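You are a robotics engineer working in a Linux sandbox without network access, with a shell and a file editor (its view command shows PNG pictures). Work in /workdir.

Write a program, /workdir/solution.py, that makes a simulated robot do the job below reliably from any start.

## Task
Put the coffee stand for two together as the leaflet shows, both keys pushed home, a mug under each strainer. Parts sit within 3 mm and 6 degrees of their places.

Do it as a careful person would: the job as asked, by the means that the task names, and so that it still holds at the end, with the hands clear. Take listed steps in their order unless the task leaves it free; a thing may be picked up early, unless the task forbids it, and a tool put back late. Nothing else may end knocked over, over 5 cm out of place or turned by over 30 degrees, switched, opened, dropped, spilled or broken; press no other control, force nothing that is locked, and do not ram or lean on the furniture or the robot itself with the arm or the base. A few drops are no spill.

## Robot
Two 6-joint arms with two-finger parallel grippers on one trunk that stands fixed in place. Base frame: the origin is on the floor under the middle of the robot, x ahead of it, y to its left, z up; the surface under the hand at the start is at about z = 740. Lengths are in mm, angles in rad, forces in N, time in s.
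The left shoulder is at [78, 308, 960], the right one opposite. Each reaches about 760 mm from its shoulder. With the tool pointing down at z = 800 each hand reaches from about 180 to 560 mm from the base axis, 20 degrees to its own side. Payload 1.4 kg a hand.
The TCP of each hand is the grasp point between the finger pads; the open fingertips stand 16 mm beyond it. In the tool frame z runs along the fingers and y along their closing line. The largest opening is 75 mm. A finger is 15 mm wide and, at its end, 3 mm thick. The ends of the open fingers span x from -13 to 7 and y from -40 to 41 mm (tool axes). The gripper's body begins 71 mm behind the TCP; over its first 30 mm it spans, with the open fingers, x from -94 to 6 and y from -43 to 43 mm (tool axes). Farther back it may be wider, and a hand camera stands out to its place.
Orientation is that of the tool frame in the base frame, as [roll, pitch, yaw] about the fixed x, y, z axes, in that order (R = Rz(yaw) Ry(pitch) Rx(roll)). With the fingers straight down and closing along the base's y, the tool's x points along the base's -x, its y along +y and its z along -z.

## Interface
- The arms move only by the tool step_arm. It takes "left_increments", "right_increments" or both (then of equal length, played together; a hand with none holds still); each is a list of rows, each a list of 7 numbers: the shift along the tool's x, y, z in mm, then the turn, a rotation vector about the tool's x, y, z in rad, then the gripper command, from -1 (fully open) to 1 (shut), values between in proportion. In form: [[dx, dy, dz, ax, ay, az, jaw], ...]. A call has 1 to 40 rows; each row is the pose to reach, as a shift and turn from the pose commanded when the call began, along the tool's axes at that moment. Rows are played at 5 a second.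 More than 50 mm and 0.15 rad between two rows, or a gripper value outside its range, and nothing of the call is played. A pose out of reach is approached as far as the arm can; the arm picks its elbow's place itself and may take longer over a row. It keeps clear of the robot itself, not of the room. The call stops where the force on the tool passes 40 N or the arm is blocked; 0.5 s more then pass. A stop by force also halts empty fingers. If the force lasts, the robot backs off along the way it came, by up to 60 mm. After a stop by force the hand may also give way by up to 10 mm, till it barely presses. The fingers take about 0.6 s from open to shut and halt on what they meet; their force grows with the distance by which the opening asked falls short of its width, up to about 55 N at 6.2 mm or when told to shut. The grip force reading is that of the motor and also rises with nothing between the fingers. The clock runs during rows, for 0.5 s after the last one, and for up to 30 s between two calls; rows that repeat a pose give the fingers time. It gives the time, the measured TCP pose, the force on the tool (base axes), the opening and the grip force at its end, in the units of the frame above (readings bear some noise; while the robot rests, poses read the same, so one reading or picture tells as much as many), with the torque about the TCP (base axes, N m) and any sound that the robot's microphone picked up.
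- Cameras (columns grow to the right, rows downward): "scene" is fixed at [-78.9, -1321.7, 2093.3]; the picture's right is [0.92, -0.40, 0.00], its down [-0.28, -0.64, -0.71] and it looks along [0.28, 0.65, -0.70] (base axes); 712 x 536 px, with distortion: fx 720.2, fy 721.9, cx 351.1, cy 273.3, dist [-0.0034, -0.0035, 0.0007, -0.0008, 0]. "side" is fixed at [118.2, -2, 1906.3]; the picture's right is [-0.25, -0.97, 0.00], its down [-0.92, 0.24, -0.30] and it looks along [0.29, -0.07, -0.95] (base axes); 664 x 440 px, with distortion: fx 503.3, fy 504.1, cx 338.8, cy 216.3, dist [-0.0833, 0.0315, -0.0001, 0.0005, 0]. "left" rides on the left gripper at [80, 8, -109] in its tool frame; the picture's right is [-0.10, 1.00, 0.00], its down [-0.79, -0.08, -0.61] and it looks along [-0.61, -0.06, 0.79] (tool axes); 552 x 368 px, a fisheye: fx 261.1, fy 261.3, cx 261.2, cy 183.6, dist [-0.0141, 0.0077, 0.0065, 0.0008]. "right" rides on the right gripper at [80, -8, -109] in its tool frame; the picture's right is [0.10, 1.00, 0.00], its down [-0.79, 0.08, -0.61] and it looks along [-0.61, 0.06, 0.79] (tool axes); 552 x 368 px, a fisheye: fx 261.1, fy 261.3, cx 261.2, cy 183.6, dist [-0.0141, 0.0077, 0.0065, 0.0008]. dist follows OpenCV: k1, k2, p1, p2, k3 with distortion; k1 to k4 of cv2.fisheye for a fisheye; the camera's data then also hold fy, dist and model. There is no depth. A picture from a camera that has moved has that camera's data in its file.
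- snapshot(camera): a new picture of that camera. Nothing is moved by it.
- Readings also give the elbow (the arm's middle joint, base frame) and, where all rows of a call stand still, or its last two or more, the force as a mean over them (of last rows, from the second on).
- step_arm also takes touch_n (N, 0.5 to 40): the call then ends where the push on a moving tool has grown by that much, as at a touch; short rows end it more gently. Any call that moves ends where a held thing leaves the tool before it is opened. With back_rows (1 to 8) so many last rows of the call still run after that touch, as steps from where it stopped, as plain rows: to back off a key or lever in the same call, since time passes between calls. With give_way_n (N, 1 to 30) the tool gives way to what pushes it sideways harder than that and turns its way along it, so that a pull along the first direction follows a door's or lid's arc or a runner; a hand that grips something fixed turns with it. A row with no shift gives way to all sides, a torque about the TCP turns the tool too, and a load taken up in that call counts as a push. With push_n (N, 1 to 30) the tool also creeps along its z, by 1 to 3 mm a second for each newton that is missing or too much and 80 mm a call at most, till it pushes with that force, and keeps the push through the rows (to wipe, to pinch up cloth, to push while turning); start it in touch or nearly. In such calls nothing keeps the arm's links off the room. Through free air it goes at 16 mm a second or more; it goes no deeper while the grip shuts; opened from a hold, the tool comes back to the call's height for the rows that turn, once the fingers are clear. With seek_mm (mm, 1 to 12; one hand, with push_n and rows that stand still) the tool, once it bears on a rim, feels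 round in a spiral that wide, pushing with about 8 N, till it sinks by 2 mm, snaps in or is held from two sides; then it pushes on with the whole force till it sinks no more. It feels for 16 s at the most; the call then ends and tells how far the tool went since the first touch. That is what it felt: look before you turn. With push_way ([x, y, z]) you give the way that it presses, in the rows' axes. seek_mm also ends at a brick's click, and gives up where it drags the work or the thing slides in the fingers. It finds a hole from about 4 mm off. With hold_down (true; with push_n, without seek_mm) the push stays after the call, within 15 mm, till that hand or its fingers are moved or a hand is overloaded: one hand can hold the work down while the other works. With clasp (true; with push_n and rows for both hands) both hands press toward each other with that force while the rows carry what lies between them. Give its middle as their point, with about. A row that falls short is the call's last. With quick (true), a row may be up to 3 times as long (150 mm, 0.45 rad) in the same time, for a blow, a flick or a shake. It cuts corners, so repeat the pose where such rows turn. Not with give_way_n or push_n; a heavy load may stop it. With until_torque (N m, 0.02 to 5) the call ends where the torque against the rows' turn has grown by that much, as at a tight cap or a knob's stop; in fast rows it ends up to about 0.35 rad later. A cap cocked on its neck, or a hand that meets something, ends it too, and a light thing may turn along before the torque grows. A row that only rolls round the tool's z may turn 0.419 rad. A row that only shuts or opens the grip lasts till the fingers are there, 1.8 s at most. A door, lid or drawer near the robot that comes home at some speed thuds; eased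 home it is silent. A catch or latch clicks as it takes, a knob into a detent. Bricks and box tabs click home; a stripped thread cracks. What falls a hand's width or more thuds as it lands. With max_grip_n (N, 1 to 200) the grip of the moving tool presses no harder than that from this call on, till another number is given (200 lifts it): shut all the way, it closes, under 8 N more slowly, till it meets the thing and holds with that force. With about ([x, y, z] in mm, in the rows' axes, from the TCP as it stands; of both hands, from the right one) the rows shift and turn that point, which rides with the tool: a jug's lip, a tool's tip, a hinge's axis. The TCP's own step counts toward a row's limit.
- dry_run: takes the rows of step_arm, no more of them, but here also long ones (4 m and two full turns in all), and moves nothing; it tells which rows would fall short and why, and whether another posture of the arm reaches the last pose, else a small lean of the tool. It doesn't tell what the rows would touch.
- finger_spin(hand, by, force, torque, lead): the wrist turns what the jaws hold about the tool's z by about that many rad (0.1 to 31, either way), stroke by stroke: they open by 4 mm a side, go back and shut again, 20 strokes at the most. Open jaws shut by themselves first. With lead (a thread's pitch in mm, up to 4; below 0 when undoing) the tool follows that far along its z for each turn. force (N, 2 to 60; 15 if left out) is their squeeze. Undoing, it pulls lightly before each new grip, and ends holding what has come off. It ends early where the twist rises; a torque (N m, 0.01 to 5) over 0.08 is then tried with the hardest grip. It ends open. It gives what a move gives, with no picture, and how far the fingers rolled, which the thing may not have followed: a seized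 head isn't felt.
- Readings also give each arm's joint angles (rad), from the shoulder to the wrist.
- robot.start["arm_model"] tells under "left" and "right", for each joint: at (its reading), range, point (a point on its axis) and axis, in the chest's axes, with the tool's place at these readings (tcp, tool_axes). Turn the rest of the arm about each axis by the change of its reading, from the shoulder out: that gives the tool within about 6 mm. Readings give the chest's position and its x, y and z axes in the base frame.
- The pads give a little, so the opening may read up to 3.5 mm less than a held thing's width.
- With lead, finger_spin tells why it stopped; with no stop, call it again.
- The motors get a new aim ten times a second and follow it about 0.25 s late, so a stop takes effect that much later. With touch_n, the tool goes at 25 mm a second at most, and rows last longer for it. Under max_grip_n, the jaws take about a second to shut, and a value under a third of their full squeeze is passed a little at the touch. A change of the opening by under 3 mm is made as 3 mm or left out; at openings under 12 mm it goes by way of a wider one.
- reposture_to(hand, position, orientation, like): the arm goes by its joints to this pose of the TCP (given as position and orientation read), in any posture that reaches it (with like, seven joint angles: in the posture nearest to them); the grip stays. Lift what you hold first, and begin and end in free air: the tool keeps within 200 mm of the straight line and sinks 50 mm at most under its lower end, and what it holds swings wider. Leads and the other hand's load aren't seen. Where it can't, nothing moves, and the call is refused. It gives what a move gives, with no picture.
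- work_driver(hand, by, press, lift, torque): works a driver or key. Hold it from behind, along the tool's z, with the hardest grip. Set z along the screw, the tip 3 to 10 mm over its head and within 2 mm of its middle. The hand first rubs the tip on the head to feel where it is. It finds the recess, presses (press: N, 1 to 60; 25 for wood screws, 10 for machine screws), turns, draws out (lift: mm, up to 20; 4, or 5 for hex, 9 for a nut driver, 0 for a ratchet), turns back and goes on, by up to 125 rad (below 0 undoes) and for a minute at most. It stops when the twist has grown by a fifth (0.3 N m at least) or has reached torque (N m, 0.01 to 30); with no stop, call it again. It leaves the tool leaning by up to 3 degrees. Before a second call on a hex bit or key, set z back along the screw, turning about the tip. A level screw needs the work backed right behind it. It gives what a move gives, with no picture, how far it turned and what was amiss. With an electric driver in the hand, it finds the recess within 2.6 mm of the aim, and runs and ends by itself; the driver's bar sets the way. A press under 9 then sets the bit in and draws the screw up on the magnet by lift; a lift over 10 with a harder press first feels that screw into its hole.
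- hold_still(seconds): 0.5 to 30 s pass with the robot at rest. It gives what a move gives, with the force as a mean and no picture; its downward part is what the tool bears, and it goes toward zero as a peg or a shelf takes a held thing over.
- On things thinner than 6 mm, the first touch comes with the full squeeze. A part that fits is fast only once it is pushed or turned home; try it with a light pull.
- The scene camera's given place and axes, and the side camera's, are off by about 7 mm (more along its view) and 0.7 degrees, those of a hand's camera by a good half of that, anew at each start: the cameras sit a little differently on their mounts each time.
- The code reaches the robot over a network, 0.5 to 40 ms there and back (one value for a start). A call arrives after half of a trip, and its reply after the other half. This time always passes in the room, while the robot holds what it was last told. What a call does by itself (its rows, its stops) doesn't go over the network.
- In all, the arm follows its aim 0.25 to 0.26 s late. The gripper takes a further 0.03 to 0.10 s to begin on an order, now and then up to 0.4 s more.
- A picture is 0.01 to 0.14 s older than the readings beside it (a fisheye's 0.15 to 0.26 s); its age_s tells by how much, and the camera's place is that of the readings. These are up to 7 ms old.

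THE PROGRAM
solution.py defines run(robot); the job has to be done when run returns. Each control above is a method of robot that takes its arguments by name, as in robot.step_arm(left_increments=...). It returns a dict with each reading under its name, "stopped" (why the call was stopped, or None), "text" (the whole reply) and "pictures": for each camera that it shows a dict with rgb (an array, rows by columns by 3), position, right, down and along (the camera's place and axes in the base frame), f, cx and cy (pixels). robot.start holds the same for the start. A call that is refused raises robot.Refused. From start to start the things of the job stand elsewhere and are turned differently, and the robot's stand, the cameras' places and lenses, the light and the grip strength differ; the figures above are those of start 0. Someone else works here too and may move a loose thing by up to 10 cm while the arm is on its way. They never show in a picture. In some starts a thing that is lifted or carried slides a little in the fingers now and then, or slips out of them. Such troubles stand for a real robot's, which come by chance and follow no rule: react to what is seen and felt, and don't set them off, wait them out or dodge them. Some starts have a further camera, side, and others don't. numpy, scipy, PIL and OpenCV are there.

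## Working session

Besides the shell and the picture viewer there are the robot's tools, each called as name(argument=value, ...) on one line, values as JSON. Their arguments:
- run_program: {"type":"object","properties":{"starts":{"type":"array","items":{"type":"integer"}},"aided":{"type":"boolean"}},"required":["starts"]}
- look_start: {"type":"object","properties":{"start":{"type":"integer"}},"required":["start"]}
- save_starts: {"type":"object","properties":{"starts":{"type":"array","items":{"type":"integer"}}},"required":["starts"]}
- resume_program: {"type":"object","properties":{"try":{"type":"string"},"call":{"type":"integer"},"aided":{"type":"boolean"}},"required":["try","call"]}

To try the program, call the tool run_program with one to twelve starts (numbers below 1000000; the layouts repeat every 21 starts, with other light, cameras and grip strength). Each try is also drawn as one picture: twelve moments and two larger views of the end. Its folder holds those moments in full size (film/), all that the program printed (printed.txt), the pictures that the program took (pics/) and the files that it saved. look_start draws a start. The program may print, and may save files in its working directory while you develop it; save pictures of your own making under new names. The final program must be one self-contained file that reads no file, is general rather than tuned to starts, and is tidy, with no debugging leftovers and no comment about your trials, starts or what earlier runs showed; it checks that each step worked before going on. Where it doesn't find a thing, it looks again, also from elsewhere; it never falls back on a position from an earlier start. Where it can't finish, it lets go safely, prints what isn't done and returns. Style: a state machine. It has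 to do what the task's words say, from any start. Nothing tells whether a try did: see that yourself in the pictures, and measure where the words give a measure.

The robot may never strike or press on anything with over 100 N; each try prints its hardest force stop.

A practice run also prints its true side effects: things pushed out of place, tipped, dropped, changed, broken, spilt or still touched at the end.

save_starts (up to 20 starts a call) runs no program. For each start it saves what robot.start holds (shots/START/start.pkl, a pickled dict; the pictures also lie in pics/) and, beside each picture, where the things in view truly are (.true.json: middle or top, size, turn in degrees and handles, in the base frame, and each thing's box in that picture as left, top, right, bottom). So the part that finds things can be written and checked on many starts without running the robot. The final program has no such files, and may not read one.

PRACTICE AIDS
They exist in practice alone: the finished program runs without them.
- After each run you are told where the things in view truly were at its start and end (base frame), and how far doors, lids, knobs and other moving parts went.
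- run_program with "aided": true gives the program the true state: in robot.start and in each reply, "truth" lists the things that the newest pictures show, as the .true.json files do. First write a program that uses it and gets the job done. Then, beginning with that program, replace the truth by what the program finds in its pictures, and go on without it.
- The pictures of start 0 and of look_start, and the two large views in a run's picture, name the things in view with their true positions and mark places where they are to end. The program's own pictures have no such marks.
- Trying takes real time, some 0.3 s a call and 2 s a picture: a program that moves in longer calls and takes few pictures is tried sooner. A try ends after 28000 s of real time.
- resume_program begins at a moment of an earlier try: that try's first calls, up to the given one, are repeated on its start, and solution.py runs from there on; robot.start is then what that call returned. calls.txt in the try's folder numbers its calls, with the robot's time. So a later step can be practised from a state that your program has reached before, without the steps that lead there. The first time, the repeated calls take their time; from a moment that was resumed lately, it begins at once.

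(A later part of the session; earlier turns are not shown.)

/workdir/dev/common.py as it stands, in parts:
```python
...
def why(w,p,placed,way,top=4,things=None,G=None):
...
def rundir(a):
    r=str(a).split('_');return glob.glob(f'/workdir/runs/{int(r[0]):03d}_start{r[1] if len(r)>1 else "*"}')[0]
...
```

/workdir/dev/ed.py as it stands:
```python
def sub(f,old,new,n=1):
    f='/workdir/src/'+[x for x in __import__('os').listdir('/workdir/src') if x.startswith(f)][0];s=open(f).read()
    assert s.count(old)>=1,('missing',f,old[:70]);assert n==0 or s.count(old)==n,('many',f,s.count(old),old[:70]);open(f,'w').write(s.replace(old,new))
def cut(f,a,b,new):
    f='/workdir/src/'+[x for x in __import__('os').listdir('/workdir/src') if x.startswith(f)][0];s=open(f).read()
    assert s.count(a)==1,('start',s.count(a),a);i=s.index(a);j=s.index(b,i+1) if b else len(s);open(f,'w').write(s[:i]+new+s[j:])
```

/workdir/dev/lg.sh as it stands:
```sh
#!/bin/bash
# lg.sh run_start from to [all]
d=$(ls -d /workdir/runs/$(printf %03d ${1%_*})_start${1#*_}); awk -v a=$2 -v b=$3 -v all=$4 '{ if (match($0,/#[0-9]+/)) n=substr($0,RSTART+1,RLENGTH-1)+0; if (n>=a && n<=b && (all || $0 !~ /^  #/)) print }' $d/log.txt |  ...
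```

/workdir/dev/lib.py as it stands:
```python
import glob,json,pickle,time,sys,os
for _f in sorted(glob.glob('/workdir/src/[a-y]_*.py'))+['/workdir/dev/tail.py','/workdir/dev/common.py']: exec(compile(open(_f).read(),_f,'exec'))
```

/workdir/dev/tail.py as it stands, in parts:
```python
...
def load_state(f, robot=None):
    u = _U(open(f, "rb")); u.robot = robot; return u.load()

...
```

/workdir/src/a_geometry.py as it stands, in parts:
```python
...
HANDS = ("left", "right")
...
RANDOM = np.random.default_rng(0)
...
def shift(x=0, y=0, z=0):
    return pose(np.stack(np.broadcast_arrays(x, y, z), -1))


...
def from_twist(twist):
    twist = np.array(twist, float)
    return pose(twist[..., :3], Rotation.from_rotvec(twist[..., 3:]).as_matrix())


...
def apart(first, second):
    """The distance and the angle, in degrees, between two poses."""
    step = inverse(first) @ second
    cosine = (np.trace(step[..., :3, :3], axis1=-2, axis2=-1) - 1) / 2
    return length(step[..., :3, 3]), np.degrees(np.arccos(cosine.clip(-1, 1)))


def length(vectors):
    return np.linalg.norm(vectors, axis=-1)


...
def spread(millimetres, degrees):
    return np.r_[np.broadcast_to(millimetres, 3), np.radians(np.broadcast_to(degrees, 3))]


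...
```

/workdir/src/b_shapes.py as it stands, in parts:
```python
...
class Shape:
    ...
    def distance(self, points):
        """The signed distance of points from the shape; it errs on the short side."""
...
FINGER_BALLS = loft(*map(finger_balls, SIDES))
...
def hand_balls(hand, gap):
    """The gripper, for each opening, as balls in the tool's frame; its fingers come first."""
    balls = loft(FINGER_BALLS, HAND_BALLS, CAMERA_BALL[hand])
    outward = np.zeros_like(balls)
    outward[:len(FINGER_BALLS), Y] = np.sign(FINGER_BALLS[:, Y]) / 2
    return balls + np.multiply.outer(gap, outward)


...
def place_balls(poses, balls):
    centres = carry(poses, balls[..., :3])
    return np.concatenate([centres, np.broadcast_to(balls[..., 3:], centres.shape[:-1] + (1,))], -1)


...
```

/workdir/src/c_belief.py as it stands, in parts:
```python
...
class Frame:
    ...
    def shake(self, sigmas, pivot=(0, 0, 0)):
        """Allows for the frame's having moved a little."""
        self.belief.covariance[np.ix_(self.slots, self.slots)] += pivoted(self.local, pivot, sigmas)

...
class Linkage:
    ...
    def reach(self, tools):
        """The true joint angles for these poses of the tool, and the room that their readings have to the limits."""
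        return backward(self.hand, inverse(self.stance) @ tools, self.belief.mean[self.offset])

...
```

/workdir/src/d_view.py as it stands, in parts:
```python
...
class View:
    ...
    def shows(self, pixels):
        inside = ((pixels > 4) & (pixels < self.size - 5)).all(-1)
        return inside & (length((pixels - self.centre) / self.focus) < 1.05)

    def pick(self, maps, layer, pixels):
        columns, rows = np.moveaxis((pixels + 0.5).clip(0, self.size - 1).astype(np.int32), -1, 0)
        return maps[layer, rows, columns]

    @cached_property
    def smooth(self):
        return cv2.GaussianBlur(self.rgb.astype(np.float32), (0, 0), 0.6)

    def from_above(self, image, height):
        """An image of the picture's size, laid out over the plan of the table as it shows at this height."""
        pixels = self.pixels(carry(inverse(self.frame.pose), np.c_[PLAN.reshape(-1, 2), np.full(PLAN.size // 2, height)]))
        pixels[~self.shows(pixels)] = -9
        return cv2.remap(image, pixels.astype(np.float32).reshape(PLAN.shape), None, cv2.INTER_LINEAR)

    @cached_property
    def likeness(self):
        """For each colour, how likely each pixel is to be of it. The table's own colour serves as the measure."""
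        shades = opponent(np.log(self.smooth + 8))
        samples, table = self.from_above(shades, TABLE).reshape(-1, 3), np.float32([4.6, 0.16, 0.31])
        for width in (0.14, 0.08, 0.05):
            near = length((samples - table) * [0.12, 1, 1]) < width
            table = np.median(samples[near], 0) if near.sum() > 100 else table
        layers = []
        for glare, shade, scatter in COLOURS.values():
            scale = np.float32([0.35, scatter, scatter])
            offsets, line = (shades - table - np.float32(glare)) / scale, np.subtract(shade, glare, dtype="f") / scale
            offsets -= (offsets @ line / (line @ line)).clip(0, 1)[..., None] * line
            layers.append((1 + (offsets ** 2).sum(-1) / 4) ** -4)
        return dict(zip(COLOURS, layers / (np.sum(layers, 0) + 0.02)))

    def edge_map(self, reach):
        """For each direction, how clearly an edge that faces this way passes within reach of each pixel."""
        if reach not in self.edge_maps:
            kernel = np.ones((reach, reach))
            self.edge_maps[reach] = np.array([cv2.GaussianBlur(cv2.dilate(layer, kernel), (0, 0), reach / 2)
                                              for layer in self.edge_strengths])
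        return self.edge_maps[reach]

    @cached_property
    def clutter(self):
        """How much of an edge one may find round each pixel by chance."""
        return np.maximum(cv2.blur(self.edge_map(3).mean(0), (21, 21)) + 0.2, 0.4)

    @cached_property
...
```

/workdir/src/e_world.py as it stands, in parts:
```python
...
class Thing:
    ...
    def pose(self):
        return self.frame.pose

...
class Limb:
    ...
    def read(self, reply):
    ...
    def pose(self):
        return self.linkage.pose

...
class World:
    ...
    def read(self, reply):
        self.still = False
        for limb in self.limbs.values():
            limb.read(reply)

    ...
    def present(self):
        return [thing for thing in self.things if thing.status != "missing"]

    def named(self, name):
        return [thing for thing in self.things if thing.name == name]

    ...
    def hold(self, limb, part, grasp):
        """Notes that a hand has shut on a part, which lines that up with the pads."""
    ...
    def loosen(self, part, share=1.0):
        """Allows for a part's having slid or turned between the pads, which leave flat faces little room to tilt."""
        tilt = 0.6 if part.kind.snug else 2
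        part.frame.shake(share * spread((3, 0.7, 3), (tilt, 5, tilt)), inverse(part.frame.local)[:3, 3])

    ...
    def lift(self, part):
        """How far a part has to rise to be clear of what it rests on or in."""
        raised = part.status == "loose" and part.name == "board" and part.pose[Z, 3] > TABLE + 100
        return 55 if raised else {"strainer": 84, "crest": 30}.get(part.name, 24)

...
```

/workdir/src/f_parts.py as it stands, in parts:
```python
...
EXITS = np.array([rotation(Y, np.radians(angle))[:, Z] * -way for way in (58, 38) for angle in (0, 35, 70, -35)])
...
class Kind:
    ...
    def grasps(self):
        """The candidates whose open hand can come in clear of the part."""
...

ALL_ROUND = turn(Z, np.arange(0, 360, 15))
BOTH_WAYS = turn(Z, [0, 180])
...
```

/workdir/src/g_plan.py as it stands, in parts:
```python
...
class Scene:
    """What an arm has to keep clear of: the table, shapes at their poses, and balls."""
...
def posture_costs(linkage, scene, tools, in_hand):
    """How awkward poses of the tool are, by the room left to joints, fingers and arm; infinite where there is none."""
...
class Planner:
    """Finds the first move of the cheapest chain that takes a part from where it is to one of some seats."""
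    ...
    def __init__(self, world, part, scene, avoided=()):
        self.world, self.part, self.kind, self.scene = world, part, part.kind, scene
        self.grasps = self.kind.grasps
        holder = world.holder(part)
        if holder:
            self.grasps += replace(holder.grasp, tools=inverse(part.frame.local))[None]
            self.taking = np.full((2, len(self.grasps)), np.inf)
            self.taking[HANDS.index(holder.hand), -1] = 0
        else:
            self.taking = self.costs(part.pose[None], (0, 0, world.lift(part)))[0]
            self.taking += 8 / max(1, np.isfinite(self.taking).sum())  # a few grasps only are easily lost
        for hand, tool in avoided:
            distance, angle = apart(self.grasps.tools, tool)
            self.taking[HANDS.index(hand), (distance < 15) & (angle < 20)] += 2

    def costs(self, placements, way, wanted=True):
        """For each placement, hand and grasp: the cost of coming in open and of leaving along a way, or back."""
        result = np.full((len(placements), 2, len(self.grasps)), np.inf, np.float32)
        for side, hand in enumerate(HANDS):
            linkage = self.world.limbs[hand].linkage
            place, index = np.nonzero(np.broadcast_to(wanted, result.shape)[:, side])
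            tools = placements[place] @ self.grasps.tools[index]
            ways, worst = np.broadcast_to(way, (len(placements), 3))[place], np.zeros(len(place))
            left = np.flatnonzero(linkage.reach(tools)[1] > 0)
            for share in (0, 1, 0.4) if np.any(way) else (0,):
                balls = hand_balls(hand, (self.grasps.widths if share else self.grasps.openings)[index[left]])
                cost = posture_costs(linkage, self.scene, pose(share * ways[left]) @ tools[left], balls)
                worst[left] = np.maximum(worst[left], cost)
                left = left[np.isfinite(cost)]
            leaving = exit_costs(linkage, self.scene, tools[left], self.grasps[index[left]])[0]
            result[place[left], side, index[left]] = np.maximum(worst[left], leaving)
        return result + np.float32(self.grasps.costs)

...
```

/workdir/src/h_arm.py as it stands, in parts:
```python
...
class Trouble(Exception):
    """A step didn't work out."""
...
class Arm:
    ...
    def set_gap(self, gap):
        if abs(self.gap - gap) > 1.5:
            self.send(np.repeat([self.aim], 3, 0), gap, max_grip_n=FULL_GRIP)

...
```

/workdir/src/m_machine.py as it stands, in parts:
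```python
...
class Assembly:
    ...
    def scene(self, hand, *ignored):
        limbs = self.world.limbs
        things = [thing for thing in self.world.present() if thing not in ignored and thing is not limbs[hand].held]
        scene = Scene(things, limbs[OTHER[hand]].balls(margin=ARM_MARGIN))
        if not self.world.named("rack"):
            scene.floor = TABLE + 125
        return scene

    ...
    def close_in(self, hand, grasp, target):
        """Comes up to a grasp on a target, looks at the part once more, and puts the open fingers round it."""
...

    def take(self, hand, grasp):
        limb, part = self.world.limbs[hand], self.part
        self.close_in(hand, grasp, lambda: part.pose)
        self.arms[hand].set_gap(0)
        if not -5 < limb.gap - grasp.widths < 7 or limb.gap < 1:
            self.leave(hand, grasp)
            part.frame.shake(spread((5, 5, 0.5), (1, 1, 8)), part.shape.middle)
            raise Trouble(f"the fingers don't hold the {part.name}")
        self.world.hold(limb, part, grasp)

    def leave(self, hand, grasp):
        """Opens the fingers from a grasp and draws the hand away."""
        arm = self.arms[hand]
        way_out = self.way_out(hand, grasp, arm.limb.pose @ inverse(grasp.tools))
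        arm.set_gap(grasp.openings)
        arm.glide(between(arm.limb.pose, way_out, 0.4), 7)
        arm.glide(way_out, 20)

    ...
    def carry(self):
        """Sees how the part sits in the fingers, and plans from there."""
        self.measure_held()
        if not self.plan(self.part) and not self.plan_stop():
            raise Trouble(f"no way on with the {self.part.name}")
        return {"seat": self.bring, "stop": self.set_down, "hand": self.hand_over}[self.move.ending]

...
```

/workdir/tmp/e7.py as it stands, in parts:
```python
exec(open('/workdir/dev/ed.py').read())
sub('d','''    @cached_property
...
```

```bash
cd /workdir && export OMP_NUM_THREADS=1 && cat > dev/t_whyck.py <<'E'
exec(open('/workdir/dev/lib.py').read())
np.set_printoptions(precision=2,suppress=True,linewidth=200)
r,n,name=sys.argv[1:4]
f=[f for f in sorted(glob.glob(rundir(r)+'/ck/[0-9]*.pkl')) if int(os.path.basename(f)[:4])<=int(n)][-1];print(f)
m,st=load_state(f);w=m.world
for p in w.named(name):
    if p.status=='loose':
        print(' at',p.pose[:3,3].round(),'yaw',np.degrees(np.arctan2(p.pose[1,0],p.pose[0,0])).round(),'lift',w.lift(p));why(w,p,p.pose,(0,0,w.lift(p)),4)
        for lee in (0,1):
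            sc=Scene([t for t in w.present() if t is not p]);sc.leeway=lee;pl=Planner(w,p,sc);print('  leeway',lee,'feasible',np.isfinite(pl.taking).sum(1),pl.taking.min())
E
python3 dev/t_whyck.py 20_27 1090 strainer; python3 dev/t_whyck.py 20_32 290 key;  python3 dev/t_whyck.py 20_32 770 key; python3 dev/t_whyck.py 20_32 770 crest; W=250 dev/lg.sh 20_32 290 310 all
```

```text
/workdir/runs/020_start27/ck/1089_locate.pkl
 at [735. 197. 767.] yaw 45.0 lift 84
    left 4 w14 tcp [ -2. -66.  85.] z [ 0.93 -0.15 -0.33] J [-16.  78.  44. -12.   7.  63.] room 0.22 clear -6.4 (0, 0) fing-32 rack
    left 4 w14 tcp [ -3. -67.  85.] z [ 0.96  0.05 -0.27] J [-20.  86.  31. -10.  22.  70.] room 0.08 clear -11.7 (0, 0) fing-46 rack
    left 4 w14 tcp [ -4. -67.  84.] z [ 0.99  0.08 -0.14] J [-21.  89.  34. -23.  25.  79.] room 0.13 clear -20.2 (0, 0) palm rack
    left 4 w14 tcp [ -4. -67.  83.] z [ 1.    0.08 -0.01] J [-21.  97.  27. -32.  26.  89.] room 0.05 clear -32.2 (0, 0) wrist rack
    right no IK, best room -1.21 [-1.21 -1.15 -1.16]
  leeway 0 feasible [0 0] inf
  leeway 1 feasible [0 0] inf
/workdir/runs/020_start32/ck/0290_fetch.pkl
 at [ 753. -334.  739.] yaw -50.0 lift 24
    left no IK, best room -2.57 [-2.57 -2.49 -2.53]
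    right 124 w24 tcp [-23.  -5.  21.] z [ 0.72 -0.26 -0.64] J [  1.  79.  39.  15. -16.  14.] room 0.20 clear -1.9 (0, 0) cam board
    right 124 w24 tcp [-24.  -5.  20.] z [ 0.77 -0.28 -0.57] J [  2.  75.  51.   1. -17.  13.] room 0.45 clear -7.7 (0, 0) cam table
    right 124 w24 tcp [-20.  -8.  21.] z [ 0.76  0.08 -0.64] J [-4. 77. 44. 10.  8. -6.] room 0.30 clear -19.5 (0, 0) cam board
    right 124 w24 tcp [-24.  -5.  19.] z [ 0.81 -0.29 -0.5 ] J [  2.  73.  59. -10. -19.  11.] room 0.67 clear -21.2 (0, 0) cam table
  leeway 0 feasible [0 0] inf
  leeway 1 feasible [0 1] 13.826937
 at [487. 124. 740.] yaw -50.0 lift 24
    left 358 w24 tcp [-16.   1.  26.] z [-0. -0. -1.] J [-27.  53.  79.  49.  -1.  79.] room 0.64 clear 8.6 (0, 0) fing14 table
    left 358 w24 tcp [-16.   1.  26.] z [-0. -0. -1.] J [-26.  56.  71.  53.  -1.  54.] room 0.57 clear 8.6 (0, 0) fing14 table
    left 358 w24 tcp [-16.  -1.  26.] z [-0. -0. -1.] J [-19.  60.  64.  56.  -1. -25.] room 0.51 clear 8.6 (0, 0) fing14 table
    left 358 w24 tcp [-16.  -1.  26.] z [-0. -0. -1.] J [-21.  61.  61.  58.  -1.  -1.] room 0.49 clear 8.6 (0, 0) fing14 table
    right 126 w24 tcp [-19.  -6.  23.] z [ 0.57  0.06 -0.82] J [ 51.  73.  42.  39. -24.  40.] room 0.23 clear 5.3 (0, 0) fing14 table
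    right 126 w24 tcp [-8. -4. 22.] z [-0.11  0.63 -0.77] J [ 39.  78.  33.  47.  34. -53.] room 0.09 clear 5.1 (0, 0) fing14 table
    right 126 w24 tcp [-20.  -7.  22.] z [ 0.64  0.07 -0.77] J [ 52.  68.  54.  29. -27.  39.] room 0.49 clear 5.1 (0, 0) fing14 table
    right 126 w24 tcp [-20.  -7.  22.] z [ 0.7   0.07 -0.71] J [ 53.  65.  62.  19. -31.  38.] room 0.73 clear 4.8 (0, 0) fing14 table
  leeway 0 feasible [166  11] 1.1817107
  leeway 1 feasible [201  15] 1.17355
/workdir/runs/020_start32/ck/0769_choose.pkl
 at [ 769. -328.  740.] yaw -19.0 lift 24
    left no IK, best room -2.80 [-2.8  -2.74 -2.77]
    right 137 w24 tcp [-24.  -5.  20.] z [ 0.81  0.15 -0.57] J [-5. 78. 46.  3. 13. -9.] room 0.34 clear -11.2 (0, 0) upper board
    right 137 w24 tcp [-24.  -5.  19.] z [ 0.85  0.16 -0.5 ] J [-5. 75. 56. -9. 14. -8.] room 0.57 clear -21.4 (0, 0) cam table
    right 137 w18 tcp [-29.   0.  17.] z [ 0.72 -0.25 -0.64] J [  1.  84.  31.  18. -16.  13.] room 0.10 clear -22.5 (0, 0) upper board
    right 137 w18 tcp [-22.   0.  14.] z [ 0.77 -0.27 -0.57] J [  1.  81.  41.   6. -17.  12.] room 0.23 clear -23.2 (0.4, 0) fore board
  leeway 0 feasible [0 0] inf
  leeway 1 feasible [0 0] inf
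/workdir/runs/020_start32/ck/0769_choose.pkl
 at [743. -72. 744.] yaw 135.0 lift 30
    left 4 w8 tcp [39.  0. 34.] z [ 0.69 -0.7  -0.17] J [-23.  92.  32. -24. -22.   3.] room 0.11 clear -50.5 (0, 0) cam table
    left 4 w8 tcp [39.  0. 33.] z [ 0.7  -0.71 -0.09] J [-23.  94.  35. -33. -22.   1.] room 0.14 clear -62.2 (0, 0) cam table
    left 4 w8 tcp [39.  0. 32.] z [ 0.7  -0.71 -0.  ] J [-23.  97.  33. -40. -22.  -1.] room 0.12 clear -73.4 (0, 0) cam table
    left 4 w8 tcp [39.  0. 32.] z [ 0.7  -0.71  0.09] J [-23. 103.  26. -44. -22.  -3.] room 0.05 clear -83.8 (0, 0) cam table
    right 54 w64 tcp [12.  7. 32.] z [ 0.98 -0.18 -0.01] J [ 23.  92.  55. -56. -34.  90.] room 0.44 clear -26.8 (0, 0) fing-62 table
    right 54 w64 tcp [11.  6. 32.] z [ 0.98 -0.18 -0.01] J [ 23.  93.  55. -56. -34.  90.] room 0.44 clear -26.8 (0, 0) fing-62 table
    right 54 w64 tcp [13.  6. 32.] z [ 0.97 -0.26 -0.01] J [ 25.  94.  51. -54. -40.  90.] room 0.41 clear -26.9 (0, 0) fing-62 table
    right 54 w64 tcp [12.  5. 32.] z [ 0.97 -0.26 -0.01] J [ 25.  94.  51. -53. -40.  90.] room 0.41 clear -26.9 (0, 0) fing-62 table
  leeway 0 feasible [0 0] inf
  leeway 1 feasible [0 0] inf
LOOK #290 side 1.3s boa:0.76/192 lea:0.83/161 bas:0.79/100 pos:0.65/71 pos:0.70/52 mug:0.72/41 mug:0.77/39 cre:0.84/16 dis:0.68/15 key:0.86/15 dis:0.64/14 key:0.84/14 | 
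 mug fitted in base [-56.9 1. 32.4 -0.1 -0.1 -90.2] sd [0.4 0.42 0.26 0.37 0.34 0.5]
 TRUTH [-56.6 -9.9 63.] yaw -89.0 tilt 0 est-truth [-0.4 0.3 0.7] base [421.0, -279.0] -135.0
PLAN board 3.9s None
PLAN key 2.5s right w24 tcp[-23.1 -4.7 20.9] z[0.66 0.38 -0.64] > stop [366. -52. 740.] cost 23.0
STATE #290 t=376 real=532 fetch key
 #291 382.4 r n3 d[0. 0. 0.] p[207.7 -496.6 1024.4] F[0.1 -0.6 0.7] g40.4 0.1 {'max_grip_n': 200} 
!! None | right joints allow a turn about the tool's z of: [2.269, -2.094]
 #292 386.3 r n17 d[-51.5 505.7 265.1] p[699.4 -306.3 807.1] F[4.7 0.2 0.1] g40.4 0.2 
 #293 387.0 r n1 d[0. 0. 0.] p[699.2 -307.4 806.9] F[-1.1 -0.4 0.8] g40.4 0.1 
LOOK #294 right 2.3s lea:0.83/174 boa:0.72/173 pos:0.75/77 key:0.59/71 cre:0.94/23 | 
 key loose in base [-202.5 277.7 -0.5 -0. -0.1 85.4] sd [0.57 0.64 0.41 0.2 0.2 0.55]
 TRUTH [-202.2 277.2 10.] yaw 85.0 tilt 0 est-truth [-0.3 0.5 -0.5] base [421.0, -279.0] -135.0
 #295 388.2 r n1 d[1.7 0.8 1.6] p[699.4 -306.9 805.8] F[-2.2 0.1 0.9] g40.4 0.1 
 #296 388.9 r n1 d[0.4 -0.6 10.6] p[707.6 -309.1 798.4] F[-8.2 -0.4 1.1] g40.4 0.0 
 #297 389.6 r n1 d[0.5 -1. 10.6] p[715.4 -311.7 791.7] F[-8.2 -0.5 0.9] g40.4 0.1 
 #298 390.4 r n1 d[0.7 -1.2 10.7] p[723.5 -316. 784.4] F[-8.7 0.1 0.7] g40.4 0.1 
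 #299 391.1 r n1 d[0.2 -0.4 6.5] p[728.1 -317.3 780.9] F[-7.4 0.9 1.7] g40.4 0.1 
 #300 391.9 r n1 d[0.7 -0.6 6.4] p[731.6 -318.5 775.6] F[-14.5 0.3 2.1] g40.4 0.0 
 #301 392.6 r n1 d[-0.4 -0.7 6.4] p[736.7 -321. 772.5] F[-6.8 0.1 1.8] g40.4 0.1 
 #302 393.3 r n1 d[0.5 -0.2 6.3] p[741.1 -321.7 767.6] F[-9.5 -0.2 1.4] g40.4 0.1 
 #303 394.6 r n3 d[0. 0. 0.] p[742.3 -321.8 770.3] F[-2.8 0.1 0.1] g16.6 59.9 {'max_grip_n': 200} 
!! None | right joints allow a turn about the tool's z of: [1.745, -2.269]
 #304 396.1 r n3 d[0. 0. 0.] p[742.3 -322. 770.3] F[-1. 0.3 0.8] g39.8 0.0 {'max_grip_n': 200} 
!! None | right joints allow a turn about the tool's z of: [1.745, -2.269]
 #305 396.8 r n1 d[-0. 0.3 -5.7] p[735.6 -321.2 763.6] F[2.6 0.2 -1.4] g39.8 0.0 
 #306 397.5 r n1 d[-6.6 1.3 -9.] p[732.2 -320. 776.3] F[9.9 0. -1.9] g39.8 0.1 
 #307 398.2 r n1 d[-1.4 1.5 -5.4] p[729.1 -320.7 777.9] F[-9.2 0. 0.8] g39.8 0.0 
 #308 398.9 r n1 d[-1.8 2.8 -7.2] p[727.2 -314.3 785.6] F[5.4 0.2 -1.4] g39.8 0.0 
 #309 399.9 r n2 d[-0.2 0.6 -17.2] p[714.1 -310.3 796.3] F[12.5 0.6 -2.9] g39.8 0.0 
 #310 400.8 r n2 d[0.1 0.2 -17.3] p[700.4 -304.9 805.5] F[4.9 0.3 -1.] g39.8 0.1 
TROUBLE the fingers don't hold the key
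STATE #310 t=401 real=551 recover key
STATE #310 t=401 real=551 choose key
```

```bash
cd /workdir && export OMP_NUM_THREADS=1 && cat > dev/t_askew.py <<'E'
exec(open('/workdir/dev/lib.py').read())
np.set_printoptions(precision=2,suppress=True,linewidth=200)
def clearance_filter(shape,grasps):
    def clear(grasps, offset, least):
        balls = place_balls(grasps.tools @ pose(offset), hand_balls("left", grasps.openings))
        room = shape.distance(balls[..., :3]) - balls[..., 3]
        return (room.min(1) > least) & (room[:, len(FINGER_BALLS):].min(1) > 8)
    kept=[]
    for some in np.array_split(np.arange(len(grasps)), len(grasps) // 500 + 1):
        g=grasps[some];g=g[clear(g,(0,0,0),1.8)]
        for index, way in enumerate(EXITS):
            for share, least in ((1, 10), (0.2, 1.8), (0.5, 1.8)):
                left = np.flatnonzero(g.exits[:, index]);g.exits[left, index] = clear(g[left], share * way, least)
        kept.append(g[g.exits.any(1)])
    return sum(kept[1:],kept[0])
for a in sys.argv[1:]:
    r,n,name=a.split(':')
    f=[f for f in sorted(glob.glob(rundir(r)+'/ck/[0-9]*.pkl')) if int(os.path.basename(f)[:4])<=int(n)][-1]
    m,st=load_state(f);w=m.world
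    p=max([p for p in w.named(name) if p.status=='loose'],key=lambda p:p.pose[0,3]);print('==',a,p.pose[:3,3])
    C=p.kind.candidates;C=C[C.widths<23];N=200000
    some=C[RANDOM.integers(len(C),size=N)]
    sl=RANDOM.uniform(-1,1,(N,3))*np.radians([50,5,50])
    tools=some.tools@shift(z=9)@from_twist(np.c_[np.zeros((N,3)),sl])@shift(z=-9)
    G=replace(some,tools=tools,openings=np.minimum(75,some.widths+RANDOM.uniform(10,40,N)),costs=np.arange(N)*1.)
    t0=time.time();ok=np.max([w.limbs[h].linkage.reach(p.pose@G.tools)[1] for h in HANDS],0)>0.015
    G=clearance_filter(p.shape,G[ok]);idx=G.costs.astype(int);G.costs=G.costs*0
    sc=Scene([t for t in w.present() if t is not p])
    for lee in (0,1):
        sc.leeway=lee;pl=Planner(w,p,sc);pl.grasps=G;c=pl.costs(p.pose[None],(0,0,w.lift(p)))[0]
        s,i=np.nonzero(np.isfinite(c));ang=np.degrees(length(sl[idx[i]][:,[0,2]]))
        print('leeway',lee,'ik',ok.sum(),'clear',len(G),'feasible',len(i),'by slant<10,20,30,40,50',[(ang<k).sum() for k in (10,20,30,40,50)],'%.1fs'%(time.time()-t0))
    for j in np.argsort(ang/8+c[s,i])[:8]:
        g=G[i[j]];T=p.pose@g.tools;nom=some.tools[idx[i[j]]]
        print('  ',HANDS[s[j]],'cost %.1f'%c[s[j],i[j]],'slant %.0f'%ang[j],'w',g.widths,'open %.0f'%g.openings,'pad',carry(g.tools,[(0,0,9)])[0].round(),'z',T[:3,2],'y in part',g.tools[:3,1],'nom y',nom[:3,1],'J',np.degrees(w.limbs[HANDS[s[j]]].linkage.reach(T)[0]).round())
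E
python3 dev/t_askew.py 20_27:1090:strainer 20_32:290:key 20_32:770:key 20_32:770:crest
```

```text
== 20_27:1090:strainer [734.99 196.7  766.9 ]
leeway 0 ik 3659 clear 1028 feasible 82 by slant<10,20,30,40,50 [np.int64(4), np.int64(24), np.int64(48), np.int64(64), np.int64(73)] 5.3s
leeway 1 ik 3659 clear 1028 feasible 151 by slant<10,20,30,40,50 [np.int64(5), np.int64(37), np.int64(81), np.int64(116), np.int64(133)] 5.4s
   left cost 1.9 slant 5 w 14.0 open 50 pad [ -0. -63.  81.] z [ 0.74 -0.62 -0.24] y in part [1.   0.08 0.06] nom y [ 1. -0. -0.] J [ -4.  80.  38. -10. -34.  13.]
   left cost 1.9 slant 7 w 14.0 open 30 pad [  1. -62.  81.] z [ 0.79 -0.52 -0.34] y in part [0.95 0.1  0.28] nom y [0.94 0.   0.34] J [ -7.  76.  41.  -4. -24.  27.]
   left cost 1.7 slant 9 w 14.0 open 32 pad [  0. -62.  81.] z [ 0.81 -0.52 -0.29] y in part [0.95 0.13 0.27] nom y [0.98 0.   0.17] J [ -7.  75.  47. -12. -24.  24.]
   left cost 2.0 slant 7 w 14.0 open 25 pad [  0. -63.  81.] z [ 0.7  -0.66 -0.25] y in part [ 0.96 -0.04  0.29] nom y [0.98 0.   0.17] J [ -4.  80.  37.  -8. -37.  29.]
   left cost 1.6 slant 12 w 14.0 open 32 pad [  1. -62.  81.] z [ 0.81 -0.52 -0.28] y in part [0.96 0.16 0.21] nom y [0.94 0.   0.34] J [ -7.  75.  47. -13. -24.  20.]
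   left cost 1.6 slant 13 w 14.0 open 30 pad [  1. -62.  81.] z [ 0.84 -0.49 -0.25] y in part [0.95 0.2  0.23] nom y [0.94 0.   0.34] J [ -7.  74.  51. -18. -22.  19.]
   left cost 2.2 slant 11 w 14.0 open 49 pad [ -0. -63.  81.] z [ 0.81 -0.55 -0.18] y in part [0.98 0.18 0.05] nom y [ 1. -0. -0.] J [ -6.  77.  49. -22. -28.   8.]
   left cost 2.3 slant 11 w 14.0 open 26 pad [  2. -73.  81.] z [ 0.92 -0.15 -0.36] y in part [0.66 0.13 0.74] nom y [0.77 0.   0.64] J [-16.  79.  39.  -5.   6.  50.]
== 20_32:290:key [ 753.21 -333.79  739.38]
leeway 0 ik 13224 clear 10446 feasible 0 by slant<10,20,30,40,50 [np.int64(0), np.int64(0), np.int64(0), np.int64(0), np.int64(0)] 5.4s
leeway 1 ik 13224 clear 10446 feasible 0 by slant<10,20,30,40,50 [np.int64(0), np.int64(0), np.int64(0), np.int64(0), np.int64(0)] 5.8s
== 20_32:770:key [ 768.52 -328.1   739.57]
leeway 0 ik 13385 clear 10980 feasible 0 by slant<10,20,30,40,50 [np.int64(0), np.int64(0), np.int64(0), np.int64(0), np.int64(0)] 4.9s
leeway 1 ik 13385 clear 10980 feasible 0 by slant<10,20,30,40,50 [np.int64(0), np.int64(0), np.int64(0), np.int64(0), np.int64(0)] 5.3s
== 20_32:770:crest [743.45 -72.15 744.04]
leeway 0 ik 5197 clear 1212 feasible 28 by slant<10,20,30,40,50 [np.int64(0), np.int64(0), np.int64(0), np.int64(7), np.int64(21)] 1.5s
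leeway 1 ik 5197 clear 1212 feasible 67 by slant<10,20,30,40,50 [np.int64(0), np.int64(0), np.int64(1), np.int64(23), np.int64(55)] 1.6s
   right cost 1.9 slant 32 w 8.0 open 28 pad [19.  0. 46.] z [ 0.89 -0.2  -0.41] y in part [ 0.32 -0.85  0.43] nom y [ 0. -1. -0.] J [ 26.  78.  44.  -2. -34.  46.]
   right cost 2.8 slant 30 w 8.0 open 38 pad [19.  0. 46.] z [ 0.89 -0.2  -0.42] y in part [ 0.47 -0.87  0.15] nom y [ 0. -1. -0.] J [ 26.  83.  34.   5. -35.  28.]
   right cost 2.6 slant 32 w 8.0 open 31 pad [19.  0. 46.] z [ 0.9  -0.22 -0.38] y in part [ 0.32 -0.85  0.42] nom y [ 0. -1. -0.] J [ 26.  79.  46.  -6. -37.  44.]
   right cost 2.2 slant 36 w 8.0 open 43 pad [19.  0. 46.] z [ 0.9  -0.13 -0.42] y in part [ 0.58 -0.81  0.06] nom y [ 0. -1. -0.] J [ 26.  81.  38.   1. -31.  20.]
   right cost 2.2 slant 36 w 8.0 open 40 pad [19.  0. 46.] z [ 0.91 -0.17 -0.37] y in part [ 0.32 -0.81  0.5 ] nom y [ 0. -1. -0.] J [ 25.  76.  52. -11. -33.  47.]
   right cost 1.5 slant 42 w 8.0 open 47 pad [19.  0. 46.] z [ 0.86 -0.29 -0.42] y in part [ 0.03 -0.74  0.67] nom y [ 0. -1. -0.] J [ 26.  79.  44.   1. -40.  70.]
   right cost 1.9 slant 41 w 8.0 open 35 pad [19.  0. 46.] z [ 0.83 -0.29 -0.47] y in part [-0.01 -0.76  0.65] nom y [ 0. -1. -0.] J [ 26.  81.  37.  10. -39.  73.]
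   right cost 2.2 slant 40 w 8.0 open 41 pad [13.  0. 42.] z [ 0.84 -0.32 -0.43] y in part [ 0.02 -0.77  0.64] nom y [ 0. -1. -0.] J [ 26.  83.  35.   8. -41.  70.]
```

```bash
cd /workdir && export OMP_NUM_THREADS=1 && sed -i 's/tools=some.tools@shift(z=9)@from_twist(np.c_\[np.zeros((N,3)),sl\])@shift(z=-9)/jit=RANDOM.uniform(-1,1,(N,3))*[3,0,3]-[0,0,1];tools=some.tools@shift(z=11)@from_twist(np.c_[np.zeros((N,3)),sl])@shift(z=-11)@pose(jit)/; s/carry(g.tools,\[(0,0,9)\])/carry(g.tools,[(0,0,14)])/' dev/t_askew.py && cat >> dev/t_askew.py <<'E'
    if not len(i): why(w,p,p.pose,(0,0,w.lift(p)),6,G=G)
E
python3 dev/t_askew.py 20_32:290:key 20_32:770:key 20_32:48:key
```

```text
== 20_32:290:key [ 753.21 -333.79  739.38]
leeway 0 ik 13520 clear 10837 feasible 4 by slant<10,20,30,40,50 [np.int64(0), np.int64(0), np.int64(4), np.int64(4), np.int64(4)] 5.5s
leeway 1 ik 13520 clear 10837 feasible 6 by slant<10,20,30,40,50 [np.int64(0), np.int64(0), np.int64(6), np.int64(6), np.int64(6)] 6.0s
   right cost 2.0 slant 28 w 18.0 open 32 pad [-19.   1.  11.] z [ 0.71 -0.24 -0.67] y in part [-0.46  0.88  0.07] nom y [0. 1. 0.] J [  1.  79.  38.  17. -14.  19.]
   right cost 2.7 slant 24 w 18.0 open 47 pad [-18.   1.  10.] z [ 0.68 -0.3  -0.67] y in part [-0.4   0.91  0.04] nom y [0. 1. 0.] J [  2.  82.  32.  21. -19.  21.]
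   right cost 2.9 slant 27 w 18.0 open 51 pad [-21.  -0.  10.] z [ 0.7  -0.24 -0.67] y in part [-0.46  0.89  0.06] nom y [0. 1. 0.] J [  1.  79.  39.  16. -15.  19.]
   right cost 2.8 slant 29 w 18.0 open 39 pad [-19.   1.   9.] z [ 0.69 -0.24 -0.68] y in part [-0.49  0.87  0.02] nom y [0. 1. 0.] J [  1.  81.  33.  20. -15.  16.]
   right cost 3.1 slant 30 w 18.0 open 41 pad [-16.   0.   9.] z [ 0.71 -0.28 -0.64] y in part [-0.5   0.87 -0.03] nom y [0. 1. 0.] J [  2.  80.  39.  15. -18.  13.]
   right cost 3.6 slant 28 w 18.0 open 54 pad [-16.   1.   9.] z [ 0.72 -0.24 -0.65] y in part [-0.46  0.89  0.08] nom y [0. 1. 0.] J [  1.  79.  41.  14. -14.  19.]
== 20_32:770:key [ 768.52 -328.1   739.57]
leeway 0 ik 13544 clear 11252 feasible 0 by slant<10,20,30,40,50 [np.int64(0), np.int64(0), np.int64(0), np.int64(0), np.int64(0)] 4.8s
leeway 1 ik 13544 clear 11252 feasible 0 by slant<10,20,30,40,50 [np.int64(0), np.int64(0), np.int64(0), np.int64(0), np.int64(0)] 5.3s
    left no IK, best room -2.59 [-2.59 -2.51 -2.56]
    right 10574 w18 tcp [-28.  -5.  19.] z [ 0.8   0.19 -0.57] J [ -4.  75.  52.  -0.  14. -27.] room 0.47 clear -5.7 (0, 0) upper board
    right 10574 w18 tcp [-23.  -2.  19.] z [ 0.8  -0.09 -0.59] J [-3. 77. 48.  2. -3. 21.] room 0.38 clear -6.1 (0, 0) upper board
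    right 10574 w18 tcp [-24.  -3.  16.] z [ 0.81 -0.09 -0.58] J [-3. 76. 51. -1. -2. 29.] room 0.44 clear -7.4 (0, 0) upper board
    right 10574 w18 tcp [-27.  -6.  17.] z [ 0.8   0.18 -0.57] J [ -4.  75.  52.  -1.  13. -29.] room 0.47 clear -7.7 (0, 0) fing14 table
    right 10574 w20 tcp [-22.  -6.  19.] z [ 0.76  0.13 -0.63] J [ -2.  78.  44.   8.   9. -42.] room 0.29 clear -7.7 (0, 0) upper board
    right 10574 w20 tcp [-24.  -5.  19.] z [ 0.73  0.16 -0.67] J [ -2.  78.  43.  12.  10. -58.] room 0.28 clear -8.0 (0, 0) fing14 table
== 20_32:48:key [ 753.17 -333.9   739.7 ]
leeway 0 ik 13311 clear 10693 feasible 2 by slant<10,20,30,40,50 [np.int64(0), np.int64(1), np.int64(2), np.int64(2), np.int64(2)] 4.7s
leeway 1 ik 13311 clear 10693 feasible 11 by slant<10,20,30,40,50 [np.int64(0), np.int64(4), np.int64(8), np.int64(10), np.int64(10)] 5.1s
   right cost 2.8 slant 18 w 18.0 open 42 pad [-20.   0.  10.] z [ 0.66 -0.36 -0.66] y in part [-0.3   0.95  0.07] nom y [0. 1. 0.] J [  2.  83.  30.  23. -23.  27.]
   right cost 3.2 slant 17 w 18.0 open 37 pad [-16.  -0.  12.] z [ 0.66 -0.32 -0.69] y in part [-0.24  0.95  0.17] nom y [0. 1. 0.] J [  1.  84.  27.  26. -19.  33.]
   right cost 3.2 slant 18 w 18.0 open 32 pad [-17.   1.  11.] z [ 0.68 -0.32 -0.66] y in part [-0.22  0.95  0.21] nom y [0. 1. 0.] J [  1.  80.  38.  18. -19.  35.]
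   right cost 3.2 slant 22 w 18.0 open 33 pad [-14.   1.  10.] z [ 0.71 -0.35 -0.62] y in part [-0.37  0.93  0.02] nom y [0. 1. 0.] J [  2.  80.  39.  14. -23.  20.]
   right cost 3.0 slant 28 w 18.0 open 37 pad [-17.  -0.   9.] z [ 0.69 -0.26 -0.67] y in part [-0.46  0.89  0.03] nom y [0. 1. 0.] J [  1.  81.  34.  20. -16.  17.]
   right cost 3.9 slant 22 w 18.0 open 38 pad [-20.  -0.  10.] z [ 0.69 -0.39 -0.61] y in part [-0.38  0.92 -0.05] nom y [0. 1. 0.] J [  4.  80.  38.  15. -25.  18.]
   right cost 4.6 slant 18 w 18.0 open 57 pad [-16.   1.  10.] z [ 0.69 -0.37 -0.62] y in part [-0.31  0.95  0.07] nom y [0. 1. 0.] J [  3.  80.  38.  15. -24.  26.]
   right cost 4.2 slant 32 w 18.0 open 44 pad [-17.   2.   9.] z [ 0.75 -0.2  -0.64] y in part [-0.52  0.85  0.07] nom y [0. 1. 0.] J [  0.  77.  45.   9. -12.  15.]
```

View /workdir/runs/020_start32/film.png

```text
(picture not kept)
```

```bash
cd /workdir && export OMP_NUM_THREADS=1 && cat dev/ed.py && python3 - <<'E'
exec(open('/workdir/dev/ed.py').read())
# --- slanted grasps
cut('f','    @cached_property\n    def grasps(self):','ALL_ROUND = ','''    @cached_property
    def grasps(self):
        return self.free(self.candidates)

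    def free(self, candidates):
        """Those grasps whose open hand can come in clear of the part."""
        def clear(grasps, offset, least):
            balls = place_balls(grasps.tools @ pose(offset), hand_balls("left", grasps.openings))
            room = self.shape.distance(balls[..., :3]) - balls[..., 3]
            return (room.min(1) > least) & (room[:, len(FINGER_BALLS):].min(1) > 8)

        kept = []
        for some in np.array_split(np.arange(len(candidates)), len(candidates) // 500 + 1):
            grasps = candidates[some]
            grasps = grasps[clear(grasps, (0, 0, 0), 1.8)]
            for index, way in enumerate(EXITS):
                for share, least in ((1, 10), (0.2, 1.8), (0.5, 1.8)):
                    left = np.flatnonzero(grasps.exits[:, index])
                    grasps.exits[left, index] = clear(grasps[left], share * way, least)
            kept.append(grasps[grasps.exits.any(1)])
        return sum(kept[1:], kept[0])

    def slanted(self, count):
        """Random grasps of narrow places that meet them at a slant. A light part turns into line as the fingers shut."""
        grasps = self.candidates[RANDOM.choice(np.flatnonzero(self.candidates.widths < 23), count)]
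        steps = RANDOM.uniform(-1, 1, (count, 6)) * spread((3, 0, 3), (36, 5, 36))
        slants = np.degrees(length(steps[:, 3:]))
        return replace(grasps, tools=grasps.tools @ shift(z=12) @ from_twist(steps) @ shift(z=-12.5),
                       openings=grasps.widths + 16 + 0.4 * slants, costs=grasps.costs + 1 + slants / 8)


''')
sub('g','''            self.taking = self.costs(part.pose[None], (0, 0, world.lift(part)))[0]
''','''            self.taking = self.costs(part.pose[None], (0, 0, world.lift(part)))[0]
            if scene.leeway and part.kind.mass < 0.05 and np.isfinite(self.taking).sum() < 4:
                self.grasps += self.slanted()
                self.taking = self.costs(part.pose[None], (0, 0, world.lift(part)))[0]
''')
sub('g','''    def costs(self, placements, way, wanted=True):
''','''    def slanted(self):
        """More grasps of a light part that lies at the limit of reach."""
        found = self.grasps[:0]
        for hand in HANDS * 12:
            grasps = self.kind.slanted(30000)
            tools, linkage = self.part.pose @ grasps.tools, self.world.limbs[hand].linkage
            near = np.flatnonzero(linkage.reach(tools)[1] > 0)[:4000]
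            costs = posture_costs(linkage, self.scene, tools[near], hand_balls(hand, grasps.openings[near]))
            found += self.kind.free(grasps[near[np.isfinite(costs)]])
            if len(found) > 300:
                break
        return found

    def costs(self, placements, way, wanted=True):
''')
cut('m','    def take(self, hand, grasp):','    def leave(','''    def take(self, hand, grasp):
        """Shuts a hand on the part, which settles into the nearest grasp of the width that the fingers then read."""
        limb, part = self.world.limbs[hand], self.part
        self.close_in(hand, grasp, lambda: part.pose)
        self.arms[hand].set_gap(0)
        grasps = part.kind.candidates
        grasps = grasps[np.abs(limb.gap + 1 - grasps.widths) < 5.5]
        distance, angle = apart(grasps.tools, grasp.tools)
        misses = distance + angle / 3 + 2 * np.abs(limb.gap + 1.5 - grasps.widths)
        if limb.gap < 1 or not (misses < 34).any():
            self.leave(hand, grasp)
            part.frame.shake(spread((5, 5, 0.5), (1, 1, 8)), part.shape.middle)
            raise Trouble(f"the fingers don't hold the {part.name}")
        self.world.hold(limb, part, replace(grasps[misses.argmin()], exits=grasp.exits))
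        self.world.loosen(part, angle[misses.argmin()] / 25)

''')
E
grep -n "limb.grasp\|holder.grasp\|\.grasp\b" src/*.py | grep -v "^src/g_plan" | head -40; grep -h "max_grip_n': 200" runs/020_start*/log.txt | awk '{for(i=1;i<=NF;i++) if ($i ~ /^g[0-9]/ && $(i+1)>20) print substr($i,2), $(i+1)}' | awk '{printf "%d ", $1+0.5}' | tr ' ' '\n' | sort -n | uniq -c | tr '\n' ';'
```

```text
def sub(f,old,new,n=1):
    f='/workdir/src/'+[x for x in __import__('os').listdir('/workdir/src') if x.startswith(f)][0];s=open(f).read()
    assert s.count(old)>=1,('missing',f,old[:70]);assert n==0 or s.count(old)==n,('many',f,s.count(old),old[:70]);open(f,'w').write(s.replace(old,new))
def cut(f,a,b,new):
    f='/workdir/src/'+[x for x in __import__('os').listdir('/workdir/src') if x.startswith(f)][0];s=open(f).read()
    assert s.count(a)==1,('start',s.count(a),a);i=s.index(a);j=s.index(b,i+1) if b else len(s);open(f,'w').write(s[:i]+new+s[j:])
src/e_world.py:43:        self.hand, self.held, self.grasp = hand, None, None
src/e_world.py:166:        limb.held, limb.grasp, limb.linkage.load = part, grasp, (part.kind.mass, carry(local, [part.shape.middle])[0])
src/h_arm.py:46:        return self.limb.gap > self.limb.grasp.widths / 2 - 1
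src/m_machine.py:251:        grasp = replace(limb.grasp, tools=inverse(part.frame.local))
src/m_machine.py:360:        self.take(arm.hand, self.move.grasp)
src/m_machine.py:388:        giver.travel(move.goal @ move.grasp.tools, self.scene(giver.hand))
src/m_machine.py:389:        giver.settle(move.goal @ move.grasp.tools, 3)
src/m_machine.py:392:        self.leave(giver.hand, move.grasp)
src/m_machine.py:531:            self.avoided.append((self.move.hand, self.move.grasp.tools))
      1 4;      2 6;     17 7;     38 13;     27 17;      5 18;      5 24;      2 37;      7 38;      1 47;     20 49;     17 50;      5 53;      9 54;      8 55;      3 64;      3 65;      5 67;      5 68;     22 69;
```

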